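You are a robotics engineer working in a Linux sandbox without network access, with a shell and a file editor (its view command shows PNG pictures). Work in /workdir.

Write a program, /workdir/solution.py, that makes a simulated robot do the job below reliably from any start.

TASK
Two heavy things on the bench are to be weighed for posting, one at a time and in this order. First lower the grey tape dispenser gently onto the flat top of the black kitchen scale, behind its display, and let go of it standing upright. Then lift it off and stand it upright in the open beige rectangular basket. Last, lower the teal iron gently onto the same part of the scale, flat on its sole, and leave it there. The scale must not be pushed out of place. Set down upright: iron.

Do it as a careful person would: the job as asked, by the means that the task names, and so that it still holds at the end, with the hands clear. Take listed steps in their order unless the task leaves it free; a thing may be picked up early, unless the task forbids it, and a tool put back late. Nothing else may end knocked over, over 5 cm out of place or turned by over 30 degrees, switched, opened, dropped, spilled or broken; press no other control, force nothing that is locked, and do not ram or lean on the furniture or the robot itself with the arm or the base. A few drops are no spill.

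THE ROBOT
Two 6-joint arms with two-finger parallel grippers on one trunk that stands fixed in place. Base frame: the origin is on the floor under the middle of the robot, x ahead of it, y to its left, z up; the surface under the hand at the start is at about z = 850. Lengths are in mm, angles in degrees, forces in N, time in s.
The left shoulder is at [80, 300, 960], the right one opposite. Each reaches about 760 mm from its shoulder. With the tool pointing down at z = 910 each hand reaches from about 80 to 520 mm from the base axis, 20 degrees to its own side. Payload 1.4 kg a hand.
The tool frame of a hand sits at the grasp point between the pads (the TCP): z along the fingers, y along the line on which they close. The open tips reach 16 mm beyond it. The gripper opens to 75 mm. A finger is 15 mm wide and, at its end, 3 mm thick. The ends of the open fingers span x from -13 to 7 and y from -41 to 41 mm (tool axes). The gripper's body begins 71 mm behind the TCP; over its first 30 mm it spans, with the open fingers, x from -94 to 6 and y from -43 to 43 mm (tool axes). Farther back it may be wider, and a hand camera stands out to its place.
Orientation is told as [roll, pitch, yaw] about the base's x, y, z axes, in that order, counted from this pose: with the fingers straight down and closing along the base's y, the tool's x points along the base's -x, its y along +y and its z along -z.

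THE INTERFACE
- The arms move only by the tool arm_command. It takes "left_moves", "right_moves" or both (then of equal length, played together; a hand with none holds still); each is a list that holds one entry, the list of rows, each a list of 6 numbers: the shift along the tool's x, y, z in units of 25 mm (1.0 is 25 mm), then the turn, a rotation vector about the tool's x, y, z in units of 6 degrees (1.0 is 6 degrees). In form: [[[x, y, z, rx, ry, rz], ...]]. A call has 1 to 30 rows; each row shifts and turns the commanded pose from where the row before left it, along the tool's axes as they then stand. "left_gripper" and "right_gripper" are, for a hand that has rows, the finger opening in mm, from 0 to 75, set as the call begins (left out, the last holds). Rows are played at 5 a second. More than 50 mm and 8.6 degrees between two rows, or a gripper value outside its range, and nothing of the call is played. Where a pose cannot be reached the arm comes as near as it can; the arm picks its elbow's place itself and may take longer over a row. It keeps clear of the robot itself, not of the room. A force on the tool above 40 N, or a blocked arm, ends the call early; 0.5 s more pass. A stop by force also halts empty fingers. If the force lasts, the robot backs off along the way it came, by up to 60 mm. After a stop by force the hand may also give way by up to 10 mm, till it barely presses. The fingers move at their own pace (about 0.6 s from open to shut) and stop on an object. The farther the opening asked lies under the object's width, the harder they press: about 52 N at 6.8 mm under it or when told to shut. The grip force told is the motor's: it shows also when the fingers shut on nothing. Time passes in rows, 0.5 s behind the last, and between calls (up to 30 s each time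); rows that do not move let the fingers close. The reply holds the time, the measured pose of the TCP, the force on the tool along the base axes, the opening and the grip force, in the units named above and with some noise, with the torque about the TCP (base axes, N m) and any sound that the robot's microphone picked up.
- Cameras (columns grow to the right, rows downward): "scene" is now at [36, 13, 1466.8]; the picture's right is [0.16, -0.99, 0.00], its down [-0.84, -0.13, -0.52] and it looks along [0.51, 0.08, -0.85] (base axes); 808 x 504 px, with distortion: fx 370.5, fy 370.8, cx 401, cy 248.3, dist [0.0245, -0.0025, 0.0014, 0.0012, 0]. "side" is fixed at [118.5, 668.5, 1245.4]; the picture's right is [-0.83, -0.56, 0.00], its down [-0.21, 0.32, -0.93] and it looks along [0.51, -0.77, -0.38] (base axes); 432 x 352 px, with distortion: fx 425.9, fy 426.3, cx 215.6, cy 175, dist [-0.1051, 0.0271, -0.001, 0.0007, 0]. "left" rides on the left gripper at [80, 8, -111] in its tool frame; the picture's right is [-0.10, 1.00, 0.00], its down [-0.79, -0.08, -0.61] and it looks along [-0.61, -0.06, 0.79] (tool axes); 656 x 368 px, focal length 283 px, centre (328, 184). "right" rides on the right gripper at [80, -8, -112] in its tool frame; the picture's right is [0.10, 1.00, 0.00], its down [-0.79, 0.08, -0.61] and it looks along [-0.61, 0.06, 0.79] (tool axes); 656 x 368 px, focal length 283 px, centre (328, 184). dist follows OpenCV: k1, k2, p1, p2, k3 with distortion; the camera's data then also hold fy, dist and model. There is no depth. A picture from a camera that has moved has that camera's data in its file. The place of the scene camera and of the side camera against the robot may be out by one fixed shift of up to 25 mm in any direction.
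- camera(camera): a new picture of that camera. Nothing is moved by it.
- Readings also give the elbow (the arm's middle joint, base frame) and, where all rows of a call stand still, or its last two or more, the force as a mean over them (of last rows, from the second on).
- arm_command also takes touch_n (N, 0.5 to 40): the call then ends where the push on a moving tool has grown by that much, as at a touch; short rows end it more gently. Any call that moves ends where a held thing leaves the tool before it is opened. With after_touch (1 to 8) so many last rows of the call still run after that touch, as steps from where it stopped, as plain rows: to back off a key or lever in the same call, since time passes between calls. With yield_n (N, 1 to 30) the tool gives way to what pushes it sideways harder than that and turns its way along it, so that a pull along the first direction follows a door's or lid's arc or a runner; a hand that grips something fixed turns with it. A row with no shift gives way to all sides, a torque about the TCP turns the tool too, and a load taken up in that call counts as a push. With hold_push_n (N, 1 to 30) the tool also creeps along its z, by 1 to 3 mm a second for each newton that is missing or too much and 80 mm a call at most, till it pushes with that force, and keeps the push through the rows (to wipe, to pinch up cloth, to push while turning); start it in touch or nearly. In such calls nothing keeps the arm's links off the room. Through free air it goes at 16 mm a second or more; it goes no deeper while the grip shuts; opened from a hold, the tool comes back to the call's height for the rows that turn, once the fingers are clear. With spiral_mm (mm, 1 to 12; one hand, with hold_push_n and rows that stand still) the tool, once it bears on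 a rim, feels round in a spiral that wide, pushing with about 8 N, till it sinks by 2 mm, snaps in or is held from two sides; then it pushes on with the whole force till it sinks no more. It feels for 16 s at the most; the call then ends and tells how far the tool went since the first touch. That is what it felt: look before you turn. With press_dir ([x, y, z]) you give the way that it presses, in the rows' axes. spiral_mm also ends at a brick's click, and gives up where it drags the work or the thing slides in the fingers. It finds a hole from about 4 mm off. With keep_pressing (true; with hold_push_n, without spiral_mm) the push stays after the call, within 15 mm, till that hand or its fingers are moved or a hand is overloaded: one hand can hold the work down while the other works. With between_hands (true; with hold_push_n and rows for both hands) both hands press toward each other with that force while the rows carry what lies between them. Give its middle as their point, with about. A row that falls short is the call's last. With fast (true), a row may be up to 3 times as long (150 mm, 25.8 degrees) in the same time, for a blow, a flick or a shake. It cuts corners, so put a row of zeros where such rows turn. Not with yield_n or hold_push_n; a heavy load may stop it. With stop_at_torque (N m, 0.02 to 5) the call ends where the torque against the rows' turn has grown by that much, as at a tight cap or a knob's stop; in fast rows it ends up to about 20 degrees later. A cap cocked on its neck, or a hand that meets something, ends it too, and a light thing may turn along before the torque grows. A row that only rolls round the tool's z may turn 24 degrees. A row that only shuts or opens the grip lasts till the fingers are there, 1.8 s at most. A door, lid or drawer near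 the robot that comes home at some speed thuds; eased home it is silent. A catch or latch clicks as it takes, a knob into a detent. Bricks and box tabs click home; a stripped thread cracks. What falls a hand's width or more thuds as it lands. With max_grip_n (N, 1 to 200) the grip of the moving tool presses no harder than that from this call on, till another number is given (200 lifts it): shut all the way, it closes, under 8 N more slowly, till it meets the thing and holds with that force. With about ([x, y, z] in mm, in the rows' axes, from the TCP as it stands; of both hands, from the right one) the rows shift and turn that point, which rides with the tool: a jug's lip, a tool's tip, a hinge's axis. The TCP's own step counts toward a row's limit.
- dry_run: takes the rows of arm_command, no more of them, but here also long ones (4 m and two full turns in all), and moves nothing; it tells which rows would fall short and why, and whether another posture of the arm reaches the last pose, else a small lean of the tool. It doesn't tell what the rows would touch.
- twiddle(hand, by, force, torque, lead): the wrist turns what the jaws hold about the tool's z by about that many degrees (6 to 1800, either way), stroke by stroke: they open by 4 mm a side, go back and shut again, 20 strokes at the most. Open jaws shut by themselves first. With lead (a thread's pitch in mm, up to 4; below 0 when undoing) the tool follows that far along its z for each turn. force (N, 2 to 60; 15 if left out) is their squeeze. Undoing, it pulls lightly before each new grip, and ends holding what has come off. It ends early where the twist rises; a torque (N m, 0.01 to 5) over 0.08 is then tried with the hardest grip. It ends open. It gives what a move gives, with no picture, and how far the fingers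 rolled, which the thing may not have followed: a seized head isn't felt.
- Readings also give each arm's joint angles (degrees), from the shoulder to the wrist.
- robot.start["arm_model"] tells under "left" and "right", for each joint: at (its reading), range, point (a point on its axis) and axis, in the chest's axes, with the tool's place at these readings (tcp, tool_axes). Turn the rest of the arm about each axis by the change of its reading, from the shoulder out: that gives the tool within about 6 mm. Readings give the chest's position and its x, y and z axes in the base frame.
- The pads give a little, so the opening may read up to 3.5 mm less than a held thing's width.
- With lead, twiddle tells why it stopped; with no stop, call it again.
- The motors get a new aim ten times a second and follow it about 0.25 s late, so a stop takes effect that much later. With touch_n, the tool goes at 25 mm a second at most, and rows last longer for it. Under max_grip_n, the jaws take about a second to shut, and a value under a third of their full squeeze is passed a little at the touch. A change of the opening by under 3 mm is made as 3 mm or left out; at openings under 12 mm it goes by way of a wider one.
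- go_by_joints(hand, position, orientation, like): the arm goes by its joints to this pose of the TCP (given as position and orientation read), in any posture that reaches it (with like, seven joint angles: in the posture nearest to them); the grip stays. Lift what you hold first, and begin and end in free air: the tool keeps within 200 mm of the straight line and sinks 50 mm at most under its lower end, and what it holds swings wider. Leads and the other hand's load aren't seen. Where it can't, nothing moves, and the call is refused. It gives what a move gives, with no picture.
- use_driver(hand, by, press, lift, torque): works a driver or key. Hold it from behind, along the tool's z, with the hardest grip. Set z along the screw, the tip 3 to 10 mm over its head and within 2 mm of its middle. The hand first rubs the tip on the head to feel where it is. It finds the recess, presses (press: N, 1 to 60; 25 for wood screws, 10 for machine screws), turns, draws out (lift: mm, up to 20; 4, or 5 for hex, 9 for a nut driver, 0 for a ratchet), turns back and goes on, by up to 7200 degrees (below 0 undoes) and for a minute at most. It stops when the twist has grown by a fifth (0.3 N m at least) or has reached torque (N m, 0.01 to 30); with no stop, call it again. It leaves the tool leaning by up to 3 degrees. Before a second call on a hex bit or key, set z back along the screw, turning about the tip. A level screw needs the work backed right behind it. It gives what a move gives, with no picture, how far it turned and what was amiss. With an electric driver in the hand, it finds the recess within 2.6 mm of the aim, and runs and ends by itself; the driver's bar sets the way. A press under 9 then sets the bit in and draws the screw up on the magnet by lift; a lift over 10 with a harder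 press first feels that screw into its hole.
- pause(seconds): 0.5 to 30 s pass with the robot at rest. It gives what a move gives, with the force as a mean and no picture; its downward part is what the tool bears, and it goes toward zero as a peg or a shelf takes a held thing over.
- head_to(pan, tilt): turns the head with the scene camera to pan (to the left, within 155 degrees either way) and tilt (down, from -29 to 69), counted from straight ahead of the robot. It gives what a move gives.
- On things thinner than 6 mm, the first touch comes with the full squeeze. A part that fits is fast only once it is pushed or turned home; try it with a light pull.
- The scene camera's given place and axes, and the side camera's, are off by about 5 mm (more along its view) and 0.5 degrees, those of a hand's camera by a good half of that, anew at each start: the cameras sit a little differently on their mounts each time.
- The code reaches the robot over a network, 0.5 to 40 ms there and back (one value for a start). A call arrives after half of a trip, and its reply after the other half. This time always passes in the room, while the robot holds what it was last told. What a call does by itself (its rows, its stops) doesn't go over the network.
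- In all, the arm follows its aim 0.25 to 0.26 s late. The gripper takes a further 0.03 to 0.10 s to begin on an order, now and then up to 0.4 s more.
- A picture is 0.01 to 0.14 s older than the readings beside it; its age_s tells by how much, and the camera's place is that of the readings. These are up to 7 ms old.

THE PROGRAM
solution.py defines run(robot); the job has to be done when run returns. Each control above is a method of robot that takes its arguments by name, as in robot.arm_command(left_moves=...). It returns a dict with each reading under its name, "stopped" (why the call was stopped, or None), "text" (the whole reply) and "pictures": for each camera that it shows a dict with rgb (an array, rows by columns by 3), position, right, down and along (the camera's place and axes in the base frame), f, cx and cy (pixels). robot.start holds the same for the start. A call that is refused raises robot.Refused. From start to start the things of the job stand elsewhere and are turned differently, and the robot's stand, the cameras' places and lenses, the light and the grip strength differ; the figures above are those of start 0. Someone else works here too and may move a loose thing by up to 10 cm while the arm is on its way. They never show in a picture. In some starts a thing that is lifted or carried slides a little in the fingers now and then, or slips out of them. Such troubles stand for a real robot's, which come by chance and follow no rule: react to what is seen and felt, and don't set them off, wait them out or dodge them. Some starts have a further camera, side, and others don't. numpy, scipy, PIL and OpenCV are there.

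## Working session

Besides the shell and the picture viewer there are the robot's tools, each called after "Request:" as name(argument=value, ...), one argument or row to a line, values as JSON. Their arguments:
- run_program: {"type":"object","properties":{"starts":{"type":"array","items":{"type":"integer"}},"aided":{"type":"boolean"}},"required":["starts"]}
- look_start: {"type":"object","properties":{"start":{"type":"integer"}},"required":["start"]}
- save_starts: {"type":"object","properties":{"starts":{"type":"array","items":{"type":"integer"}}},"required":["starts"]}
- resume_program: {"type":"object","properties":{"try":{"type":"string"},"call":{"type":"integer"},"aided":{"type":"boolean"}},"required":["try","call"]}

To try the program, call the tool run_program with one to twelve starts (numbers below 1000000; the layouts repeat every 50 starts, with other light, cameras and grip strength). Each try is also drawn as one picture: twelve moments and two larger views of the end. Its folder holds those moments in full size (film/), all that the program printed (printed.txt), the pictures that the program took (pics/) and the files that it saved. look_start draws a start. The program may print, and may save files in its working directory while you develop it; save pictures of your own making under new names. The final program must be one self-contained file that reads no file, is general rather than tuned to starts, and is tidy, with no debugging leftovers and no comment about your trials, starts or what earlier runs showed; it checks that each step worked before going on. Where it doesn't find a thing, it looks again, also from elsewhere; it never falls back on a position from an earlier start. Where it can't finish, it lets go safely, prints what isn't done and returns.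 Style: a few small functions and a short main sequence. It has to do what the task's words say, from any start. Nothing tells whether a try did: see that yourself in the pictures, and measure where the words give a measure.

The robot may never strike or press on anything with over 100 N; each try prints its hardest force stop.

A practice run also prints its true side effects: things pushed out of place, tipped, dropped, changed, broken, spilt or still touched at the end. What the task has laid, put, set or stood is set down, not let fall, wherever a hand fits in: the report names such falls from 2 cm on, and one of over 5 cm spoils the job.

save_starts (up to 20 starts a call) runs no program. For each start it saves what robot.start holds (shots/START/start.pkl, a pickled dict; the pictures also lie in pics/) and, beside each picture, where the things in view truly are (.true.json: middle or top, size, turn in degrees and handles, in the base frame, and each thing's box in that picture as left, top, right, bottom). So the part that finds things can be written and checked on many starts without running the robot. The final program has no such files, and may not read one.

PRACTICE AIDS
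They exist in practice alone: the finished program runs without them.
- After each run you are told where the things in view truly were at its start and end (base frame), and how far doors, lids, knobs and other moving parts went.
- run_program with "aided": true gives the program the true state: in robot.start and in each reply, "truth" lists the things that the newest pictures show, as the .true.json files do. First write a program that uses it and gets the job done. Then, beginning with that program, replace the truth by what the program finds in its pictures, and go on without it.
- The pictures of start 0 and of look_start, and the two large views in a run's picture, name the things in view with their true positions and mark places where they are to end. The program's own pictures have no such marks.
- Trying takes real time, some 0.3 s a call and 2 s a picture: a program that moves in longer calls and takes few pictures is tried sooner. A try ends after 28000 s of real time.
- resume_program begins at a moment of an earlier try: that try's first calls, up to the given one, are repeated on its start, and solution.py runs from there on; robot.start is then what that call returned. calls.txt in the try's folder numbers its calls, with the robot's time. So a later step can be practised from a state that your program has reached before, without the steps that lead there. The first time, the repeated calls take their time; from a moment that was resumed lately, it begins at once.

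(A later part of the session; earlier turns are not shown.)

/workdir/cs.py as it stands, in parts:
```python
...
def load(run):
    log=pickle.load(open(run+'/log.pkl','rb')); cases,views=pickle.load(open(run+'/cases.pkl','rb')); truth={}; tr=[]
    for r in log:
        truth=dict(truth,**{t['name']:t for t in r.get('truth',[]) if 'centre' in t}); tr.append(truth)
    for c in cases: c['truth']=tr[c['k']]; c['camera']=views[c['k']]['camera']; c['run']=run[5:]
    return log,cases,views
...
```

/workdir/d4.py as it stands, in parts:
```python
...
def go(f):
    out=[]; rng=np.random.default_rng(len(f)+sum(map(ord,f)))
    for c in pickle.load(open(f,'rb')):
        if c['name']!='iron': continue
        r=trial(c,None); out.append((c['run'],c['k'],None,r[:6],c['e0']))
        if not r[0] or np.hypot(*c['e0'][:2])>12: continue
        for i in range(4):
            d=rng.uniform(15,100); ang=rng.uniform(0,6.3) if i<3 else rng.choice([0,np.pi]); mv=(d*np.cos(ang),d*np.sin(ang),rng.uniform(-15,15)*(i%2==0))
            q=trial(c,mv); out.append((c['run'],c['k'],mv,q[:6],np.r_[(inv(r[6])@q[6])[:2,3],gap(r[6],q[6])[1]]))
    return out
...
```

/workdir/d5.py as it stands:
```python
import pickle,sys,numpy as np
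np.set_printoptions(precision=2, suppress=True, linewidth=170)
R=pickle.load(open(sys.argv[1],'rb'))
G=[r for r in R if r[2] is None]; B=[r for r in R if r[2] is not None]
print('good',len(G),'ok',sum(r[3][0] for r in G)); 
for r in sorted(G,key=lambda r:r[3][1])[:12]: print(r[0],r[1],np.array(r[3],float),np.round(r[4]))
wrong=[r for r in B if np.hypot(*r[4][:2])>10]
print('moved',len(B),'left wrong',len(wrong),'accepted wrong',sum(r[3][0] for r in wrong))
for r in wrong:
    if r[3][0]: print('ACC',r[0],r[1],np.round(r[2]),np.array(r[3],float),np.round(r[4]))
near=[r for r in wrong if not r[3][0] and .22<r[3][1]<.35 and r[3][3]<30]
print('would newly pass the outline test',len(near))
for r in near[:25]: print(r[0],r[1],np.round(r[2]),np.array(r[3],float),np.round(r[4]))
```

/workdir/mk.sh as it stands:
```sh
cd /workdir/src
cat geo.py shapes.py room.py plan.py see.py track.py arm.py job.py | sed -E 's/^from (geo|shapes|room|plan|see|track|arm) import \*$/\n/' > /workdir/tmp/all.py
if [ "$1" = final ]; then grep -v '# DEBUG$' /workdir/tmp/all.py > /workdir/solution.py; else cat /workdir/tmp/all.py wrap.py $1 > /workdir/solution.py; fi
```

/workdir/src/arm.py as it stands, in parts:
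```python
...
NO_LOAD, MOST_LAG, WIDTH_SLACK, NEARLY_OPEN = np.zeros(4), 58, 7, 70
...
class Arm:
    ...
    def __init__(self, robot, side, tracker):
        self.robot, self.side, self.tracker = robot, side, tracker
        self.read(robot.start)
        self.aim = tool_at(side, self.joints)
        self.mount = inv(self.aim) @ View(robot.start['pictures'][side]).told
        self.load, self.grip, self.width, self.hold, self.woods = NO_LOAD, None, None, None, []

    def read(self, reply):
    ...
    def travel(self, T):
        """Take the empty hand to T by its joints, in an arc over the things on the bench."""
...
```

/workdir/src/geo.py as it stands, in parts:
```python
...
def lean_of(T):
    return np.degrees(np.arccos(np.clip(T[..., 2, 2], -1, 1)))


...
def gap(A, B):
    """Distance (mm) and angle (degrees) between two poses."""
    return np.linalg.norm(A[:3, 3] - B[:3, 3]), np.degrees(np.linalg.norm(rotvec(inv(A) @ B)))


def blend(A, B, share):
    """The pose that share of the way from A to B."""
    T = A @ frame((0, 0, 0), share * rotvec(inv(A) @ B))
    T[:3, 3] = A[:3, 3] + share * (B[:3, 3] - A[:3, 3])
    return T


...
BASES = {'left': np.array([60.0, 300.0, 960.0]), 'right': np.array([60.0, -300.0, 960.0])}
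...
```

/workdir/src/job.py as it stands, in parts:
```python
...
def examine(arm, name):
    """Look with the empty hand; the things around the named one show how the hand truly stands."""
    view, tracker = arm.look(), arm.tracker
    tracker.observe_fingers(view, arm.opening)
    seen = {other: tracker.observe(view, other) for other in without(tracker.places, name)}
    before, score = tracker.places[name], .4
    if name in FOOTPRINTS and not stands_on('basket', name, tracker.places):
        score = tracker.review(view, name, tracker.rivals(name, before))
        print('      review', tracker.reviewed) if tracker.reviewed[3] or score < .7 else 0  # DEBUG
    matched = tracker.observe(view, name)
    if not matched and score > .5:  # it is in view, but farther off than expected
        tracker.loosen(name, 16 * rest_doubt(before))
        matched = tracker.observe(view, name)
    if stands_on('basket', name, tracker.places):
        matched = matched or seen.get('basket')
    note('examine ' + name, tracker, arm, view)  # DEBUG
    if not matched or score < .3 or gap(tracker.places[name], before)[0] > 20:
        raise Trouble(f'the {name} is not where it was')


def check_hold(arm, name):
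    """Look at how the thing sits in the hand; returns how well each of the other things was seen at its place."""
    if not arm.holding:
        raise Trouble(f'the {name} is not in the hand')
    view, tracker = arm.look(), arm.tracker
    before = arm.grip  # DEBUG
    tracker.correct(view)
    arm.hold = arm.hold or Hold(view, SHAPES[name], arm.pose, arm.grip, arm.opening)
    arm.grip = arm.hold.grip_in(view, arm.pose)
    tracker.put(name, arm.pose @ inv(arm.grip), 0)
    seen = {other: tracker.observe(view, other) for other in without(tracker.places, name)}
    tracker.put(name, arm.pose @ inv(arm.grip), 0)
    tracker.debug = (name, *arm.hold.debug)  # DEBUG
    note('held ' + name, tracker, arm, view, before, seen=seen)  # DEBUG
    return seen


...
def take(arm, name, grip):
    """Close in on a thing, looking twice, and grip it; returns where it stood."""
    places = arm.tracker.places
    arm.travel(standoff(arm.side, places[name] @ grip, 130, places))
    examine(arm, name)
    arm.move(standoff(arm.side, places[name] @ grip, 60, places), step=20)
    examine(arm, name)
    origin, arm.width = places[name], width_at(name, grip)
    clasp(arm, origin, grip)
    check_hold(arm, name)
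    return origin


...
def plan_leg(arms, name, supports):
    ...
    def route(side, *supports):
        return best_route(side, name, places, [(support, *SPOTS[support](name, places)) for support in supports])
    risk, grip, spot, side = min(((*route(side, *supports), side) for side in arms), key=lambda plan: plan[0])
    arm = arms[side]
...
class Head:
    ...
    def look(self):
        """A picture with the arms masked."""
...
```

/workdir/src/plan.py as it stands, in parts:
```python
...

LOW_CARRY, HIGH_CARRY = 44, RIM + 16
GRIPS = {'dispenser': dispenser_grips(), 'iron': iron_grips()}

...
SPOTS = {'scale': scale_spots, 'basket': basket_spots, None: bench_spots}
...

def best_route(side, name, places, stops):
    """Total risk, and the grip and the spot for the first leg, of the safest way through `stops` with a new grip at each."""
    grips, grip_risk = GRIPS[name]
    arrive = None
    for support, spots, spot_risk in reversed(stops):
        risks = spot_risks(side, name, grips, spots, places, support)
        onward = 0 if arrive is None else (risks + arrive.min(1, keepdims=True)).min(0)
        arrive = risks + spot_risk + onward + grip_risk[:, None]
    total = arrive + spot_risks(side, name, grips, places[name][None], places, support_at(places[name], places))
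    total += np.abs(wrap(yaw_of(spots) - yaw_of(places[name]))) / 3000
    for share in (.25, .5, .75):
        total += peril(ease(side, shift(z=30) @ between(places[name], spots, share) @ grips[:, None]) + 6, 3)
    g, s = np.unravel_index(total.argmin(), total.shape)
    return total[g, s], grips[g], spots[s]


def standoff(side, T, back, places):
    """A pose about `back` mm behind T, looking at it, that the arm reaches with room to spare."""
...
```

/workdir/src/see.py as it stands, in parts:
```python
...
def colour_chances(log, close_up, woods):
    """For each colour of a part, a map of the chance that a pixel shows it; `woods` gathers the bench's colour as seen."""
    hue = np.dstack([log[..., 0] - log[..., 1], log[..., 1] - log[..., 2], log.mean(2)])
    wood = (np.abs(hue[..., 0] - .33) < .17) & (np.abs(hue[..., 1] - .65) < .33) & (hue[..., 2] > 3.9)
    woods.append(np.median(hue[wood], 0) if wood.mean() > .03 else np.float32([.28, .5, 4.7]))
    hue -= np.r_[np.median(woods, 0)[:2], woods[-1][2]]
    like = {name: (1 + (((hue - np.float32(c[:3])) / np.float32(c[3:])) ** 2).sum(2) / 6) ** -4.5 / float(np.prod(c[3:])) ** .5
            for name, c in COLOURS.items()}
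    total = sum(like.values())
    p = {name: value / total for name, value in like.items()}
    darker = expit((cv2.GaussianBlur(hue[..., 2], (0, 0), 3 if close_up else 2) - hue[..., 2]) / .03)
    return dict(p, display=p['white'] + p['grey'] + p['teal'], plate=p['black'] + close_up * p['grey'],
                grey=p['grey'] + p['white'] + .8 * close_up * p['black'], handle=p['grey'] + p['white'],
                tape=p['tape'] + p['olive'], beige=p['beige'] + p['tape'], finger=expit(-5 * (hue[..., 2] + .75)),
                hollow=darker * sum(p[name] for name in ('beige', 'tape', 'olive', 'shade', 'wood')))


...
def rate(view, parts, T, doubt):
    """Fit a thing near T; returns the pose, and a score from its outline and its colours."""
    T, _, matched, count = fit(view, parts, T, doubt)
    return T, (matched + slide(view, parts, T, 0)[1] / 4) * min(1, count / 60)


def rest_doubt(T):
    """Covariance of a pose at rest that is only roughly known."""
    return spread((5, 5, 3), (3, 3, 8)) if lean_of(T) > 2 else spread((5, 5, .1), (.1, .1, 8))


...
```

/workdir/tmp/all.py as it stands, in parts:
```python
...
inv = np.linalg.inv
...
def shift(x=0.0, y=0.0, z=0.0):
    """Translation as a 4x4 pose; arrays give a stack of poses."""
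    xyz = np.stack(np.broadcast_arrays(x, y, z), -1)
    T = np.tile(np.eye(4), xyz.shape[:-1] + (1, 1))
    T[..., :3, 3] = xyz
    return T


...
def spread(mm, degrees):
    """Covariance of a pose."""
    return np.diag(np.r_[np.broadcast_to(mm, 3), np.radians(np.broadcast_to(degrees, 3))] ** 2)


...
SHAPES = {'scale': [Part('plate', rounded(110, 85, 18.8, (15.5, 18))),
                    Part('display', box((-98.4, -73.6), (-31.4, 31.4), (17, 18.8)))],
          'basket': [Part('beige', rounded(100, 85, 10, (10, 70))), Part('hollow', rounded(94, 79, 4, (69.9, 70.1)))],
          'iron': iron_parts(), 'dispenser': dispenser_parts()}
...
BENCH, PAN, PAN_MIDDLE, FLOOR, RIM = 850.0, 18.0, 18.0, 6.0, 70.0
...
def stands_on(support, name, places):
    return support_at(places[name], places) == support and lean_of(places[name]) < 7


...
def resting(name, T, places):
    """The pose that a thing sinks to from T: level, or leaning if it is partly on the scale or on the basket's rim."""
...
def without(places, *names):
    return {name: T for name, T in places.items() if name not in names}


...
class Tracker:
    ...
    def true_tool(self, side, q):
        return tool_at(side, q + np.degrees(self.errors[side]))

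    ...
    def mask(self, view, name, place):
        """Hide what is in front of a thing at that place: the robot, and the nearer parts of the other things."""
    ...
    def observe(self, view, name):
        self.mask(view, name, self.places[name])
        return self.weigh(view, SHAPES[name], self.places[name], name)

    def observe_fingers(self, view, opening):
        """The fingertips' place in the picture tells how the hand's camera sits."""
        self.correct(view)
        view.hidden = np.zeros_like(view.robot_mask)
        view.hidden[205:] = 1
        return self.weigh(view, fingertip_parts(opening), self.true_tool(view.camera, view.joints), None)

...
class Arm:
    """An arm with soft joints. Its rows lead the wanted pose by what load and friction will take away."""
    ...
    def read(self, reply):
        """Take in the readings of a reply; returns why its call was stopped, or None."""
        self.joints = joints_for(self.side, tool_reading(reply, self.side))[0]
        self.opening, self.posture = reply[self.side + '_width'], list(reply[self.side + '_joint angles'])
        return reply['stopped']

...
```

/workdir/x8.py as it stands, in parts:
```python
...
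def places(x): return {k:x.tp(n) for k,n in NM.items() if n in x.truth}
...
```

View /workdir/tmp/m4.png

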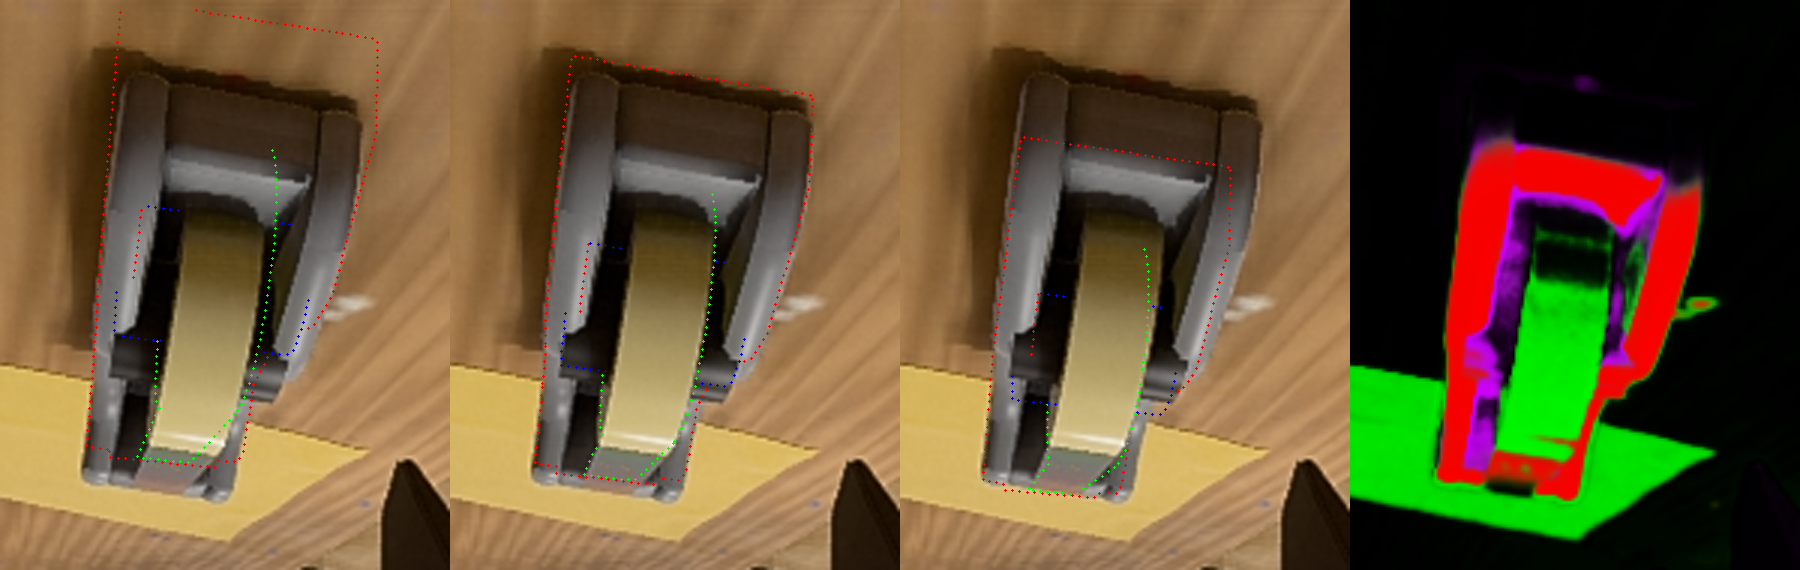

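```bash
cd /workdir && ls runs/*/log.pkl | sed 's/_start.*//' | uniq -c | tr '\n' ' '; sed -n 88,118p src/track.py; time python d8.py src tmp/e_base.pkl; python d5.py tmp/e_base.pkl | head -40
```

```text
      1 runs/004       6 runs/005       1 runs/006       1 runs/007       1 runs/008       2 runs/009       2 runs/010       2 runs/011       1 runs/012       6 runs/013       6 runs/014       1 runs/015       4 runs/016       1 runs/017       1 runs/018       1 runs/019       3 runs/020       1 runs/021       1 runs/022       1 runs/023       1 runs/024       4 runs/025       1 runs/026       4 runs/027       1 runs/028       4 runs/029       1 runs/030       1 runs/031       1 runs/032       3 runs/033       1 runs/034       1 runs/035       1 runs/036       8 runs/037       9 runs/038       5 runs/040      10 runs/041      11 runs/042       2 runs/044       6 runs/049       1 runs/063 
    def observe_fingers(self, view, opening):
        """The fingertips' place in the picture tells how the hand's camera sits."""
        self.correct(view)
        view.hidden = np.zeros_like(view.robot_mask)
        view.hidden[205:] = 1
        return self.weigh(view, fingertip_parts(opening), self.true_tool(view.camera, view.joints), None)

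    def rivals(self, name, T):
        """Poses that are easily mistaken for T: further along the thing's length, or on and off an edge that is near."""
        along = [resting(name, T @ shift(x), self.places) for x in (-90, -60, -30, 30, 60, 90)]
        around = [resting(name, shift(10 * np.cos(a), 10 * np.sin(a)) @ T, self.places) for a in np.arange(8) * np.pi / 4]
        around += [resting(name, shift(z=z) @ T, self.places) for z in (-RIM, RIM)]
        return along + [S for S in around if gap(S, T)[1] > 5]

    def review(self, view, name, guesses):
        """Change over to one of the guesses if it fits clearly better than the believed pose. Returns the best score."""
        unsure, slack = (spread(4, 1.5), 25) if view.camera in BASES else (spread((3, 3, .5), 0), 10)
        rated = []
        for T in [self.places[name], *guesses]:
            self.mask(view, name, T)
            T, score = rate(view, SHAPES[name], T, rest_doubt(T) + unsure)
            rated.append((T, score - gap(T, self.places[name])[0] / 4000))
        (held, least), (T, score) = rated[0], max(rated, key=lambda found: found[1])
        changed = score > max(least + .06, .5) and max(np.array(gap(T, held)) / (slack, 5)) > 1
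        self.reviewed = (name, round(least, 2), round(score, 2), changed, np.round(gap(T, held)))  # DEBUG
        if changed:
            self.put(name, resting(name, T, self.places) if view.camera in BASES else T, 9 * rest_doubt(T))
        return score

    def find(self, view, name):
346
good 253 ok 237
042_start115 13 [  0.     0.   416.     0.    -0.24  -0.19] [-95.   5.   0.   0.]
042_start116 10 [  0.     0.   266.     0.    -0.11  -0.03] [ 6. 79. -0. -3.]
041_start103 11 [  0.     0.03 233.     0.69  -0.18  -0.18] [-80. -26.  -0.  -5.]
042_start118 10 [  0.     0.05 253.     0.02  -0.01   0.41] [-82. -41.  -0.   5.]
042_start103 11 [  0.     0.08 238.     0.39  -0.03  -0.03] [-52.  -1.  -0.   1.]
042_start119 10 [  0.     0.16 310.     2.38  -0.04  -0.02] [-34. -44.  -0.  -0.]
041_start100 11 [  1.     0.43 247.     2.55   0.55   0.73] [ 1.  4. -0.  0.]
042_start118 21 [  1.     0.49 367.     0.6    0.58   0.58] [ 0.  2. -0. -0.]
041_start100 45 [  1.     0.52 296.     0.37   0.5    0.5 ] [ 2.  2. -0. -0.]
041_start108 35 [  1.     0.52 280.     0.22   0.     0.  ] [ 3.  2.  0. -0.]
042_start113 12 [  1.     0.52 366.     1.35   0.62   0.62] [ 2.  5. -0.  0.]
041_start100 13 [  1.     0.54 343.     1.01   0.64   0.64] [ 6.  4.  0. -1.]
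moved 93 left wrong 35 accepted wrong 7
ACC 041_start104 12 [-28.   1.   4.] [  1.     0.38 265.     0.86   0.54   0.93] [-27.   1.   4.]
ACC 041_start106 10 [-29.  11.  -4.] [  1.     0.41 273.     3.84   0.99   0.99] [-19.   1.   2.]
ACC 041_start106 12 [  0. -16.  14.] [  1.     0.37 326.     1.59   1.02   1.02] [  1. -14.  14.]
ACC 042_start103 22 [-28.   1.   4.] [  1.     0.38 236.     2.66   0.91   0.96] [-27.  -1.   2.]
ACC 042_start112 12 [-28.   1.   4.] [  1.     0.69 386.    14.94   0.9    1.11] [-26.   1.   3.]
ACC 042_start116 19 [26. -7. -0.] [  1.     0.51 298.     4.21   0.75   0.84] [18. -3.  0.]
ACC 049_start165 13 [36. -6. -5.] [  1.     0.36 387.     3.33   0.62   1.09] [34. -5.  5.]
would newly pass the outline test 0
real	1m42.579s
user	3m15.537s
sys	0m0.859s
```

```bash
cd /workdir && (timeout 560 python ol3.py o37 037_ 038_ 2>&1 | tail -5); ls tmp/ex_03* | wc -l
```

```text
17
```

```bash
cd /workdir && rm -rf tmp/srcv && cp -r src tmp/srcv && python - <<'E'
import re
def sub(f,a,b):
    f='tmp/srcv/'+f; s=open(f).read(); assert s.count(a)==1,(f,a,s.count(a)); open(f,'w').write(s.replace(a,b))
sub('see.py',"grey=p['grey'] + p['white'] + .8 * close_up * p['black']","grey=p['grey'] + p['white'] + close_up * (.8 * p['black'] + float(__import__('os').environ.get('SH', 0)) * p['shade'])")
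E
cat > f2.py <<'E'
# per look at the dispenser: score of the best fit near the truth and of the best one far from it
import sys; sys.path.insert(0,sys.argv[1])
import job as J, copy, pickle, glob, numpy as np
from job import *
from multiprocessing import Pool
J.note=J.print=lambda *a,**k:None
class Rob:
    def camera(s,camera): return s.cur
def go(f):
    out=[]
    for c in pickle.load(open(f,'rb')):
        n=c['name']
        if n!='dispenser' or np.hypot(*c['e0'][:2])>14 or stands_on('basket',n,c['t'].places): continue
        t=copy.deepcopy(c['t']); a=J.Arm.__new__(J.Arm); a.robot=Rob(); a.robot.cur=c['reply']; a.side=c['side']; a.tracker=t; a.mount=c['mount']; a.opening=c['opening']; a.woods=list(c['woods'])
        v=a.look(); t.observe_fingers(v,a.opening)
        for o in without(t.places,n): t.observe(v,o)
        B=t.places[n]; R=[]
        for x in (0,-15,15,-30,30,-60,60):
            T=resting(n,B@shift(x),t.places); t.mask(v,n,T)
            F,s=rate(v,SHAPES[n],T,rest_doubt(T)+spread(4,1.5)); R.append((x,(inv(B)@F)[0,3],s))
        m=t.observe(v,n); rel=inv(t.true_tool(a.side,v.joints))@t.places[n]
        out.append((c['run'],c['k'],np.array(R),m,rel))
    return out
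if __name__=='__main__':
    with Pool(2) as P: R=sum(P.map(go,sorted(glob.glob('tmp/ex_*.pkl')),1),[])
    pickle.dump(R,open(sys.argv[2],'wb')); print(len(R))
E
for s in 0 0.5; do SH=$s python f2.py tmp/srcv tmp/f2_$s.pkl; done
```

```text
299
299
```

```bash
cd /workdir && cat > f3.py <<'E'
import sys,pickle,numpy as np
sys.path.insert(0,'src')
from geo import gap
np.set_printoptions(precision=2,suppress=True,linewidth=170)
base=pickle.load(open(sys.argv[1],'rb'))
for f in sys.argv[1:]:
    R=pickle.load(open(f,'rb')); M=[]
    for r,b in zip(R,base):
        a=r[2]; s=a[:,2]-abs(a[:,1])/4000; near=abs(a[:,1])<20; far=abs(a[:,1]-a[0,1])>25
        M.append((s[0],s[near].max(initial=0),s[far&~near].max(initial=-1),r[3] or 0,*gap(r[4],b[4])))
    M=np.array(M); q=(0,1,5,25,50)
    print(f,'\n own',np.percentile(M[:,0],q),'margin own',np.percentile(M[:,0]-M[:,2],q),'margin near',np.percentile(M[:,1]-M[:,2],q),'\n matched',np.percentile(M[:,3],q),'shift',np.percentile(M[:,4],(50,90,99,100)),np.percentile(M[:,5],(50,90,99,100)))
    for i in np.argsort(M[:,0]-M[:,2])[:18]: print('   ',R[i][0],R[i][1],M[i])
E
python f3.py tmp/f2_0.pkl tmp/f2_0.5.pkl
```

```text
tmp/f2_0.pkl 
 own [0.22 0.25 0.58 0.75 0.85] margin own [-0.43 -0.4   0.02  0.29  0.41] margin near [-0.29 -0.24  0.02  0.31  0.42] 
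 matched [0.   0.42 0.54 0.64 0.7 ] shift [0. 0. 0. 0.] [0. 0. 0. 0.]
    063_start968236 107 [0.22 0.36 0.65 0.   0.   0.  ]
    063_start968236 119 [0.23 0.4  0.65 0.37 0.   0.  ]
    063_start968236 83 [0.25 0.41 0.66 0.44 0.   0.  ]
    063_start968236 59 [0.25 0.4  0.65 0.44 0.   0.  ]
    063_start968236 95 [0.23 0.4  0.62 0.35 0.   0.  ]
    063_start968236 47 [0.26 0.49 0.65 0.49 0.   0.  ]
    063_start968236 71 [0.27 0.4  0.64 0.42 0.   0.  ]
    063_start968236 35 [0.28 0.52 0.64 0.52 0.   0.  ]
    063_start968236 23 [0.31 0.53 0.6  0.53 0.   0.  ]
    063_start968236 11 [0.32 0.5  0.59 0.47 0.   0.  ]
    041_start105 44 [0.81 0.81 0.82 0.68 0.   0.  ]
    042_start112 73 [0.76 0.78 0.76 0.63 0.   0.  ]
    049_start166 47 [0.83 0.83 0.82 0.66 0.   0.  ]
    042_start116 57 [0.81 0.81 0.8  0.66 0.   0.  ]
    044_start23 68 [0.77 0.77 0.75 0.65 0.   0.  ]
    038_start67 206 [0.87 0.88 0.85 0.7  0.   0.  ]
    038_start67 48 [0.87 0.87 0.84 0.7  0.   0.  ]
    049_start123 102 [0.79 0.79 0.76 0.66 0.   0.  ]
tmp/f2_0.5.pkl 
 own [0.27 0.3  0.6  0.75 0.83] margin own [-0.35 -0.31  0.02  0.27  0.35] margin near [-0.35 -0.31  0.03  0.28  0.37] 
 matched [0.43 0.49 0.54 0.62 0.68] shift [ 0.04  0.35  7.37 17.03] [0.01 0.05 0.69 1.7 ]
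    063_start968236 107 [ 0.27  0.27  0.62  0.43 14.89  1.59]
    063_start968236 59 [0.31 0.31 0.62 0.53 8.32 0.6 ]
    063_start968236 119 [0.29 0.29 0.6  0.49 4.89 1.03]
    063_start968236 83 [0.3  0.3  0.61 0.54 7.14 0.57]
    063_start968236 95 [0.28 0.28 0.58 0.48 5.74 0.68]
    063_start968236 47 [0.31 0.31 0.61 0.54 5.12 0.47]
    063_start968236 71 [0.32 0.32 0.61 0.54 7.36 0.48]
    063_start968236 35 [0.33 0.6  0.61 0.55 1.46 0.18]
    063_start968236 23 [0.35 0.6  0.56 0.55 0.79 0.2 ]
    063_start968236 11 [ 0.36  0.58  0.52  0.53 17.03  1.7 ]
    041_start105 44 [0.82 0.82 0.82 0.68 0.03 0.  ]
    049_start166 47 [0.82 0.82 0.82 0.66 0.01 0.  ]
    042_start116 57 [0.81 0.81 0.8  0.66 0.01 0.  ]
    042_start112 73 [0.77 0.78 0.76 0.63 0.01 0.  ]
    044_start23 68 [0.77 0.78 0.75 0.65 0.   0.  ]
    038_start67 206 [0.87 0.87 0.85 0.7  0.   0.  ]
    037_start55 37 [0.47 0.55 0.44 0.51 0.58 0.11]
    038_start67 48 [0.86 0.87 0.83 0.7  0.01 0.  ]
```

```bash
cd /workdir && cat ed.py && python - <<'E'
from ed import sub
sub('plan.py','''def best_route(side, name, places, stops):
    """Total risk, and the grip and the spot for the first leg, of the safest way through `stops` with a new grip at each."""
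''','''def best_route(side, name, places, stops, misses):
    """Total risk, and the grip and the spot for the first leg, of the safest way through `stops` with a new grip at each.

    A first grip is the riskier the more it is like the `misses`: the tool poses of approaches that came to nothing."""
''')
sub('plan.py','''    for share in (.25, .5, .75):
''','''    total += sum(MISS_RISK * likeness(places[name] @ grips[:, None], T) for T in misses)
    for share in (.25, .5, .75):
''')
sub('plan.py','''LOW_CARRY, HIGH_CARRY = 44, RIM + 16
''','''LOW_CARRY, HIGH_CARRY, MISS_RISK = 44, RIM + 16, .3
''')
sub('geo.py','''def blend(A, B, share):''','''def likeness(A, B):
    """1 for equal poses, about a third for poses that differ by 40 mm or by 20 degrees."""
    return np.exp(-(((A - B) / (.5, .5, .5, 40)) ** 2).sum((-1, -2)))


def blend(A, B, share):''')
sub('arm.py','''        self.load, self.grip, self.width, self.hold, self.woods = NO_LOAD, None, None, None, []
''','''        self.load, self.grip, self.width, self.hold = NO_LOAD, None, None, None
        self.woods, self.misses = [], []
''')
sub('job.py','''    places = arm.tracker.places
    arm.travel(standoff(arm.side, places[name] @ grip, 130, places))
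''','''    places = arm.tracker.places
    arm.misses.append(places[name] @ grip)  # it counts as a miss till the thing is in the hand
    arm.travel(standoff(arm.side, places[name] @ grip, 130, places))
''')
sub('job.py','''    check_hold(arm, name)
    return origin
''','''    check_hold(arm, name)
    arm.misses.pop()
    return origin
''')
sub('job.py','''        return best_route(side, name, places, [(support, *SPOTS[support](name, places)) for support in supports])
''','''        stops = [(support, *SPOTS[support](name, places)) for support in supports]
        return best_route(side, name, places, stops, arms[side].misses)
''')
E
cat > f4.py <<'E'
import sys; sys.path.insert(0,'src')
from job import *
import pickle
np.set_printoptions(precision=1,suppress=True)
c=pickle.load(open('tmp/ex_063_start968236.pkl','rb'))[0]; places=c['t'].places; n='dispenser'; M={s:[] for s in BASES}
for i in range(7):
    def route(side,*sup): return best_route(side,n,places,[(s,*SPOTS[s](n,places)) for s in sup],M[side])
    ps=[(*route(s,'scale','basket'),s) for s in BASES]; print([(p[3],round(p[0],2)) for p in ps],end=' ')
    r,g,sp,side=min(ps,key=lambda p:p[0])
    if r>1.2:
        d=min(((*route(s,None,'scale','basket'),s) for s in BASES),key=lambda p:p[0]); print('detour',round(d[0],2),end=' ')
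        if d[0]<r-.3: r,g,sp,side=d
    print(side,round(r,2),g[:3,3],round(180-lean_of(g)),'far',g[0,2].round(2)); M[side].append(places[n]@g)
E
python f4.py
```

```text
def sub(f,a,b):
    f='/workdir/src/'+f; s=open(f).read(); assert s.count(a)==1,(f,a,s.count(a)); open(f,'w').write(s.replace(a,b))
[('left', np.float64(53.07)), ('right', np.float64(0.83))] right 0.83 [10.  0. 23.] 40 far -0.64
[('left', np.float64(53.07)), ('right', np.float64(1.13))] right 1.13 [10.  0. 23.] 40 far -0.64
[('left', np.float64(53.07)), ('right', np.float64(1.43))] detour 0.91 left 0.91 [ 2.  0. 22.] 10 far 0.17
[('left', np.float64(53.11)), ('right', np.float64(1.43))] detour 0.96 left 0.96 [10.  0. 23.] 20 far 0.34
[('left', np.float64(53.11)), ('right', np.float64(1.43))] detour 1.05 left 1.05 [ 2.  0. 22.] 40 far 0.64
[('left', np.float64(53.11)), ('right', np.float64(1.43))] detour 1.16 right 1.43 [10.  0. 23.] 40 far -0.64
[('left', np.float64(53.11)), ('right', np.float64(1.73))] detour 1.16 left 1.16 [ 2.  0. 22.] 0 far 0.0
```

```bash
cd /workdir && python d8.py src tmp/e_base.pkl && python d5.py tmp/e_base.pkl | grep -v "^0[0-9][0-9]_start.*\]$" ; python d5.py tmp/e_base.pkl | grep -E "^(good|moved|ACC)" > tmp/e_base.txt; cat tmp/e_base.txt | head -3
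```

```text
624
good 489 ok 461
moved 135 left wrong 53 accepted wrong 8
ACC 037_start59 24 [-30.  13. -13.] [  1.     0.43 258.     1.51   0.47   0.73] [-28.  12.  13.]
ACC 041_start104 12 [-28.   1.   4.] [  1.     0.38 265.     0.86   0.54   0.93] [-27.   1.   4.]
ACC 041_start106 10 [-29.  11.  -4.] [  1.     0.41 273.     3.84   0.99   0.99] [-19.   1.   2.]
ACC 041_start106 12 [  0. -16.  14.] [  1.     0.37 326.     1.59   1.02   1.02] [  1. -14.  14.]
ACC 042_start103 22 [-28.   1.   4.] [  1.     0.38 236.     2.66   0.91   0.96] [-27.  -1.   2.]
ACC 042_start112 12 [-28.   1.   4.] [  1.     0.69 386.    14.94   0.9    1.11] [-26.   1.   3.]
ACC 042_start116 19 [26. -7. -0.] [  1.     0.51 298.     4.21   0.75   0.84] [18. -3.  0.]
ACC 049_start165 13 [36. -6. -5.] [  1.     0.36 387.     3.33   0.62   1.09] [34. -5.  5.]
would newly pass the outline test 0
good 489 ok 461
moved 135 left wrong 53 accepted wrong 8
ACC 037_start59 24 [-30.  13. -13.] [  1.     0.43 258.     1.51   0.47   0.73] [-28.  12.  13.]
```

```bash
cd /workdir && rm -rf tmp/srcv && cp -r src tmp/srcv && python - <<'E'
def sub(f,a,b):
    f='tmp/srcv/'+f; s=open(f).read(); assert s.count(a)==1,(f,a,s.count(a)); open(f,'w').write(s.replace(a,b))
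sub('job.py',"if not matched and score > .5:","if score > max(.5, (matched or 0) + .35):")
E
python d8.py tmp/srcv tmp/e_re.pkl && python d5.py tmp/e_re.pkl | grep -E "^(good|moved|ACC)"; python - <<'E'
import pickle,sys,numpy as np
sys.path.insert(0,'/workdir/src')
from geo import gap
A=pickle.load(open('/workdir/tmp/e_base.pkl','rb')); B=pickle.load(open('/workdir/tmp/e_re.pkl','rb'))
a={(r[0],r[1]):r for r in A if r[2] is None}; b={(r[0],r[1]):r for r in B if r[2] is None}
for k in a:
    g=gap(a[k][6],b[k][6])
    if a[k][3][0]!=b[k][3][0] or g[0]>.01: print(k,np.round(np.array(a[k][3],float),2),np.round(np.array(b[k][3],float),2),np.round(g,1),np.round(a[k][4]))
E
```

```text
624
good 489 ok 461
moved 135 left wrong 47 accepted wrong 2
ACC 037_start59 24 [-30.  13. -13.] [  1.     0.43 258.     1.51   0.47   0.73] [-28.  12.  13.]
ACC 042_start116 19 [26. -7. -0.] [  1.     0.51 298.     4.21   0.75   0.84] [18. -3.  0.]
```

```bash
cd /workdir && sed -e "s#sys.path.insert(0,'src')#sys.path.insert(0,sys.argv[2])#" -e "s/range(4)/range(2,4)/" d4.py > f5.py && python f5.py tmp/i_base.pkl src && python f5.py tmp/i_re.pkl tmp/srcv && for f in base re; do python d5.py tmp/i_$f.pkl | grep -E "^(good|moved|ACC)"; done; python - <<'E'
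import pickle,numpy as np
A=pickle.load(open('/workdir/tmp/i_base.pkl','rb')); B=pickle.load(open('/workdir/tmp/i_re.pkl','rb'))
a={(r[0],r[1]):r for r in A if r[2] is None}; b={(r[0],r[1]):r for r in B if r[2] is None}
for k in a:
    if a[k][3]!=b[k][3]: print(k,np.round(np.array(a[k][3],float),2),np.round(np.array(b[k][3],float),2),np.round(a[k][4]))
E
```

```text
341
341
good 117 ok 112
moved 224 left wrong 87 accepted wrong 9
ACC 037_start50 100 [ 30. -27.   5.] [  1.     0.84 327.    19.4   -0.01   0.42] [ 19. -15.   3.]
ACC 037_start55 143 [16.  0.  0.] [  1.     0.58 242.     3.91   0.65   0.65] [14. -1.  0.]
ACC 041_start106 111 [-17.   0.   0.] [  1.     0.58 221.     2.79   0.62   0.62] [-13.   1.   0.]
ACC 041_start106 113 [-29.   0.  -0.] [  1.     0.36 244.     1.52   0.37   0.55] [-26.   1.   0.]
ACC 041_start107 112 [18.  0.  0.] [  1.     0.41 280.     5.69   0.6    0.98] [17.  2.  0.]
ACC 042_start117 137 [-16.   0.  -0.] [  1.     0.5  294.     5.94   0.76   0.76] [-12.  -1.   0.]
ACC 044_start25 89 [ 30. -27.   5.] [  1.     0.39 293.    13.25   0.55   0.94] [ 29. -18.   5.]
ACC 049_start166 124 [-16.   0.  -0.] [  1.     0.48 286.     4.64   0.73   0.82] [-12.   0.   0.]
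ACC 049_start78 103 [-49.   0.   0.] [  1.     0.45 191.     7.62   0.11   0.46] [-45.  -0.   0.]
good 117 ok 112
moved 224 left wrong 86 accepted wrong 8
ACC 037_start50 100 [ 30. -27.   5.] [  1.     0.84 327.    19.4   -0.01   0.42] [ 19. -15.   3.]
ACC 037_start55 143 [16.  0.  0.] [  1.     0.58 242.     3.91   0.65   0.65] [14. -1.  0.]
ACC 041_start106 111 [-17.   0.   0.] [  1.     0.58 221.     2.79   0.62   0.62] [-13.   1.   0.]
ACC 041_start106 113 [-29.   0.  -0.] [  1.     0.36 244.     1.52   0.37   0.55] [-26.   1.   0.]
ACC 042_start117 137 [-16.   0.  -0.] [  1.     0.5  294.     5.94   0.76   0.76] [-12.  -1.   0.]
ACC 044_start25 89 [ 30. -27.   5.] [  1.     0.55 294.     0.45   0.55   0.94] [ 21. -17.   5.]
ACC 049_start166 124 [-16.   0.  -0.] [  1.     0.48 286.     4.64   0.73   0.82] [-12.   0.   0.]
ACC 049_start78 103 [-49.   0.   0.] [  1.     0.45 191.     7.62   0.11   0.46] [-45.  -0.   0.]
```

```bash
cd /workdir && python - <<'E'
from ed import sub
sub('job.py',"if not matched and score > .5:","if score > max(.5, (matched or 0) + .35):")
E
sh mk.sh && python -m py_compile solution.py && grep -n "farther off" solution.py
```

```text
1145:    if score > max(.5, (matched or 0) + .35):  # it is in view, but farther off than expected
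```

Request:
run_program(
  starts=[968236],
  aided=true,
)

```text
start 968236: the program ran to its end; ended at 436 s after 222 calls; force stops 0; side effects: none; picture: runs/064_start968236/film.png
truly, at the start (base frame, mm): tape dispenser middle [441.0, 131.0, 886.0], turned -87.0 degrees; kitchen scale pan top [478.0, -100.0, 868.0], turned -90.0 degrees; scrap basket top [699.0, 37.0, 856.0], turned 76.0 degrees; iron middle [454.0, -337.0, 926.0], turned -162.0 degrees; felt square middle [442.0, 338.0, 851.0], its own corners [[350.0, 448.0, 851.0], [331.0, 252.0, 851.0], [528.0, 232.0, 852.0], [548.0, 428.0, 851.0]], 100% lying open; kitchen scale tare button middle [374.0, -155.0, 869.0], slid to -0.0 (shut 0.0, open 2.0); iron heat dial middle [440.0, -342.0, 929.0], turned to 0.0 degrees (shut 0.0, open 270.0); kitchen scale middle [460.0, -100.0, 859.0], turned -90.0 degrees; linen square middle [715.0, 336.0, 851.0], its own corners [[606.0, 433.0, 852.0], [615.0, 238.0, 851.0], [812.0, 246.0, 853.0], [803.0, 440.0, 853.0]], 100% lying open; tailors chalk drawer middle [536.0, -53.0, 688.0], slid to 0.0 (shut 0.0, open 382.0); drum carder crank middle [546.0, 620.0, 996.0], turned to 0.0 degrees (shut 0.0, open 360.0); scrap basket middle [699.0, 37.0, 885.0], turned 76.0 degrees; drum carder drum middle [650.0, 620.0, 960.0], turned to 0.0 degrees (shut 0.0, open 360.0)
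truly, at the end (base frame, mm): tape dispenser middle [697.0, 38.0, 892.0], turned -122.0 degrees; kitchen scale pan top [478.0, -100.0, 868.0], turned -90.0 degrees; iron middle [474.0, -100.0, 944.0], turned -95.0 degrees; drum carder crank middle [546.0, 620.0, 996.0], turned to 0.0 degrees (shut 0.0, open 360.0); foil board middle [170.0, -750.0, 852.0], turned -180.0 degrees; felt square middle [442.0, 338.0, 851.0], its own corners [[350.0, 448.0, 851.0], [331.0, 252.0, 851.0], [528.0, 232.0, 852.0], [548.0, 428.0, 851.0]], 100% lying open; embossing mill crank middle [50.0, -833.0, 1001.0], turned to 0.0 degrees (shut 0.0, open 1080.0); drum carder drum middle [650.0, 620.0, 960.0], turned to 0.0 degrees (shut 0.0, open 360.0); wool feed board middle [470.0, 820.0, 862.0], turned -90.0 degrees; kitchen scale tare button middle [374.0, -155.0, 869.0], slid to -0.0 (shut 0.0, open 2.0)
truly, parts that move: kitchen scale tare button slides from 0 (shut) to 2 (open) mm: -0 at the start, -0 to -0 on the way, -0 at the end; iron heat dial turns from 0 (shut) to 270 (open) degrees: 0 at the start, 0 to 0 on the way, 0 at the end; tailors chalk drawer slides from 0 (shut) to 382 (open) mm: 0 at the start, 0 to 0 on the way, 0 at the end; drum carder crank turns from 0 (shut) to 360 (open) degrees: 0 at the start, 0 to 0 on the way, 0 at the end; drum carder drum turns from 0 (shut) to 360 (open) degrees: 0 at the start, 0 to 0 on the way, 0 at the end; embossing mill crank turns from 0 (shut) to 1080 (open) degrees: 0 at the start, 0 to 0 on the way, 0 at the end; big beads drawer slides from 0 (shut) to 382 (open) mm: 0 at the start, 0 to 0 on the way, 0 at the end
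```

```bash
cd /workdir && grep -E "PLAN|Trouble|examine|review|!!|END" runs/064_start968236/out.txt | cut -c1-170; sh mk.sh final && python -m py_compile solution.py && awk 'length>130' solution.py | wc -l && grep -c DEBUG solution.py; diff old/final_061.py solution.py; cp solution.py old/final_065.py; cp -r src old/src_ctx11b; md5sum solution.py; for s in 102703 213808 324913 435020 546127 657232 768337 879442 980547 191649; do ls -d runs/*_start$s 2>/dev/null; done
```

```text
PLAN right dispenser ['scale', 'basket'] 0.84 [10.  0. 23.] 40 spot [18.  0.] -115
      review ('dispenser', np.float64(0.35), np.float64(0.61), np.True_, array([47.,  2.]))
 11  32.1 examine dispenser  m0.57 n224 x 0.1 d[-0.1 -3.9 -1.2] |sc[  2 -19   0]-0 |di[-5 35  0]-5 z850 t0
Trouble: the dispenser is not where it was.
PLAN right dispenser ['scale', 'basket'] 1.12 [10.  0. 23.] 40 spot [18.  0.] -115
      review ('dispenser', np.float64(0.28), np.float64(0.62), np.True_, array([55.,  3.]))
 23  63.7 examine dispenser  m0.56 n218 x 0.1 d[-0.  -3.2 -0.7] |sc[  2 -19   0]-0 |di[-5 37  0]-5 z850 t0
Trouble: the dispenser is not where it was.
PLAN turn 1.41 0.91 [ 2.  0. 22.] 10
 35  94.8 examine dispenser  m0.84 n299 x 1.0 d[-2.   0.8 -0.7] |sc[ -1 -12   0]-0 |di[-1 -8  0]0 z850 t0
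      review ('dispenser', np.float64(-0.17), np.float64(-0.09), np.False_, array([91.,  8.]))
 37  98.0 examine dispenser  m0.04 n424 x 1.1 d[-2.3  0.4  0.7] |sc[ -2 -12   0]-0 |di[32 48  0]1 z850 t0
Trouble: the dispenser is not where it was.
PLAN right dispenser ['scale', 'basket'] 0.78 [10.  0. 23.] 20 spot [18.  0.] -115
 49 128.1 examine dispenser  m0.60 n307 x 0.8 d[0.9 3.  1.2] |sc[ -5 -11   0]-0 |di[-2 -7  0]-1 z850 t0
      review ('dispenser', np.float64(0.65), np.float64(0.65), np.False_, array([0., 0.]))
 51 131.6 examine dispenser  m0.54 n456 x 5.2 d[0.3 6.7 3.1] |sc[ -4 -10   0]-0 |di[-1 -5  0]-1 z850 t0
   !! 144.9 stopped in row 10 (right hand): the held thing left the tool; the commanded pose is now the measured one []
Trouble: the held thing left the tool.
Trouble: the dispenser is not in the hand.
PLAN right dispenser ['scale', 'basket'] 0.76 [10.  0. 23.] 20 spot [18.  0.] -115
 73 181.3 examine dispenser  m0.75 n302 x 0.9 d[0.3 2.8 1.8] |sc[-4 -8  0]-0 |di[ 0 -2  0]0 z850 t0
 75 184.5 examine dispenser  m0.66 n426 x 0.1 d[0.2 0.  1. ] |sc[-3 -7  0]-0 |di[ 0 -2  0]0 z850 t0
 99 237.1 examine basket     m0.71 n298 x 0.4 d[-0.4  2.7 -1.9] |sc[-2 -7  0]-0 |ba[-1 -5  0]0 z850 t0
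101 241.2 examine basket     m0.81 n312 x 0.3 d[1.3 0.7 0.5] |sc[-2 -7  0]-0 |ba[-1 -5  0]0 z850 t0
PLAN right dispenser ['basket'] 0.77 [34.  0. 67.] 66 spot [0. 0.] 162
103 245.9 examine dispenser  m0.78 n271 x 0.5 d[-0.6  0.4  1.5] |sc[-1 -6  0]-0 |di[-1 -6  0]-0 z868 t0
105 248.9 examine dispenser  m0.74 n325 x 0.9 d[-0.3  0.1  1.4] |sc[-1 -6  0]-0 |di[-1 -5  0]-0 z868 t0
   !! 266.5 stopped (right hand): the held thing left the tool; the commanded pose is now the measured one []
Trouble: the held thing left the tool.
Trouble: the dispenser is not in the hand.
125 293.3 examine basket     m0.77 n287 x 0.1 d[ 1.5 -0.4  1.6] |sc[ 0 -5  0]-0 |ba[ 0 -4  0]0 z850 t0
127 297.4 examine basket     m0.80 n318 x 0.2 d[ 1.1 -0.6  0.8] |sc[ 0 -5  0]-0 |ba[ 1 -4  0]0 z850 t0
PLAN right dispenser ['basket'] 0.83 [34.  0. 67.] 66 spot [ 0. -0.] 162
129 302.1 examine dispenser  m0.78 n256 x 1.9 d[-5.5 -0.9  1. ] |sc[ 1 -5  0]-0 |di[ 3 -3  0]0 z868 t0
131 305.1 examine dispenser  m0.72 n327 x 1.3 d[-2.1 -1.1  1.2] |sc[ 1 -4  0]-0 |di[ 3 -4  0]0 z868 t0
PLAN right iron ['scale'] 0.06 [ 17.    1.  121.1] 25 spot [18.  0.] -95
187 378.6 examine iron       m0.83 n208 x 1.3 d[ 1.4  0.9 -2.2] |sc[ 1 -3 -1]-0 |ir[ 0 -8  0]0 z850 t0
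189 382.0 examine iron       m0.78 n279 x 2.0 d[ 3.   0.6 -4. ] |sc[ 0 -3  0]-0 |ir[ 1 -8  0]0 z850 t0
END 435.6
0
0
77a78,82
> def likeness(A, B):
>     """1 for equal poses, about a third for poses that differ by 40 mm or by 20 degrees."""
>     return np.exp(-(((A - B) / (.5, .5, .5, 40)) ** 2).sum((-1, -2)))
> 
> 
393c398
< LOW_CARRY, HIGH_CARRY = 44, RIM + 16
---
> LOW_CARRY, HIGH_CARRY, MISS_RISK = 44, RIM + 16, .3
451,452c456,459
< def best_route(side, name, places, stops):
<     """Total risk, and the grip and the spot for the first leg, of the safest way through `stops` with a new grip at each."""
---
> def best_route(side, name, places, stops, misses):
>     """Total risk, and the grip and the spot for the first leg, of the safest way through `stops` with a new grip at each.
> 
>     A first grip is the riskier the more it is like the `misses`: the tool poses of approaches that came to nothing."""
460a468
>     total += sum(MISS_RISK * likeness(places[name] @ grips[:, None], T) for T in misses)
952c960,961
<         self.load, self.grip, self.width, self.hold, self.woods = NO_LOAD, None, None, None, []
---
>         self.load, self.grip, self.width, self.hold = NO_LOAD, None, None, None
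>         self.woods, self.misses = [], []
1132c1141
<     if not matched and score > .5:  # it is in view, but farther off than expected
---
>     if score > max(.5, (matched or 0) + .35):  # it is in view, but farther off than expected
1170a1180
>     arm.misses.append(places[name] @ grip)  # it counts as a miss till the thing is in the hand
1177a1188
>     arm.misses.pop()
1291c1302,1303
<         return best_route(side, name, places, [(support, *SPOTS[support](name, places)) for support in supports])
---
>         stops = [(support, *SPOTS[support](name, places)) for support in supports]
>         return best_route(side, name, places, stops, arms[side].misses)
e0baa0780ed90c123a8755cb64fc29a0  solution.py
```

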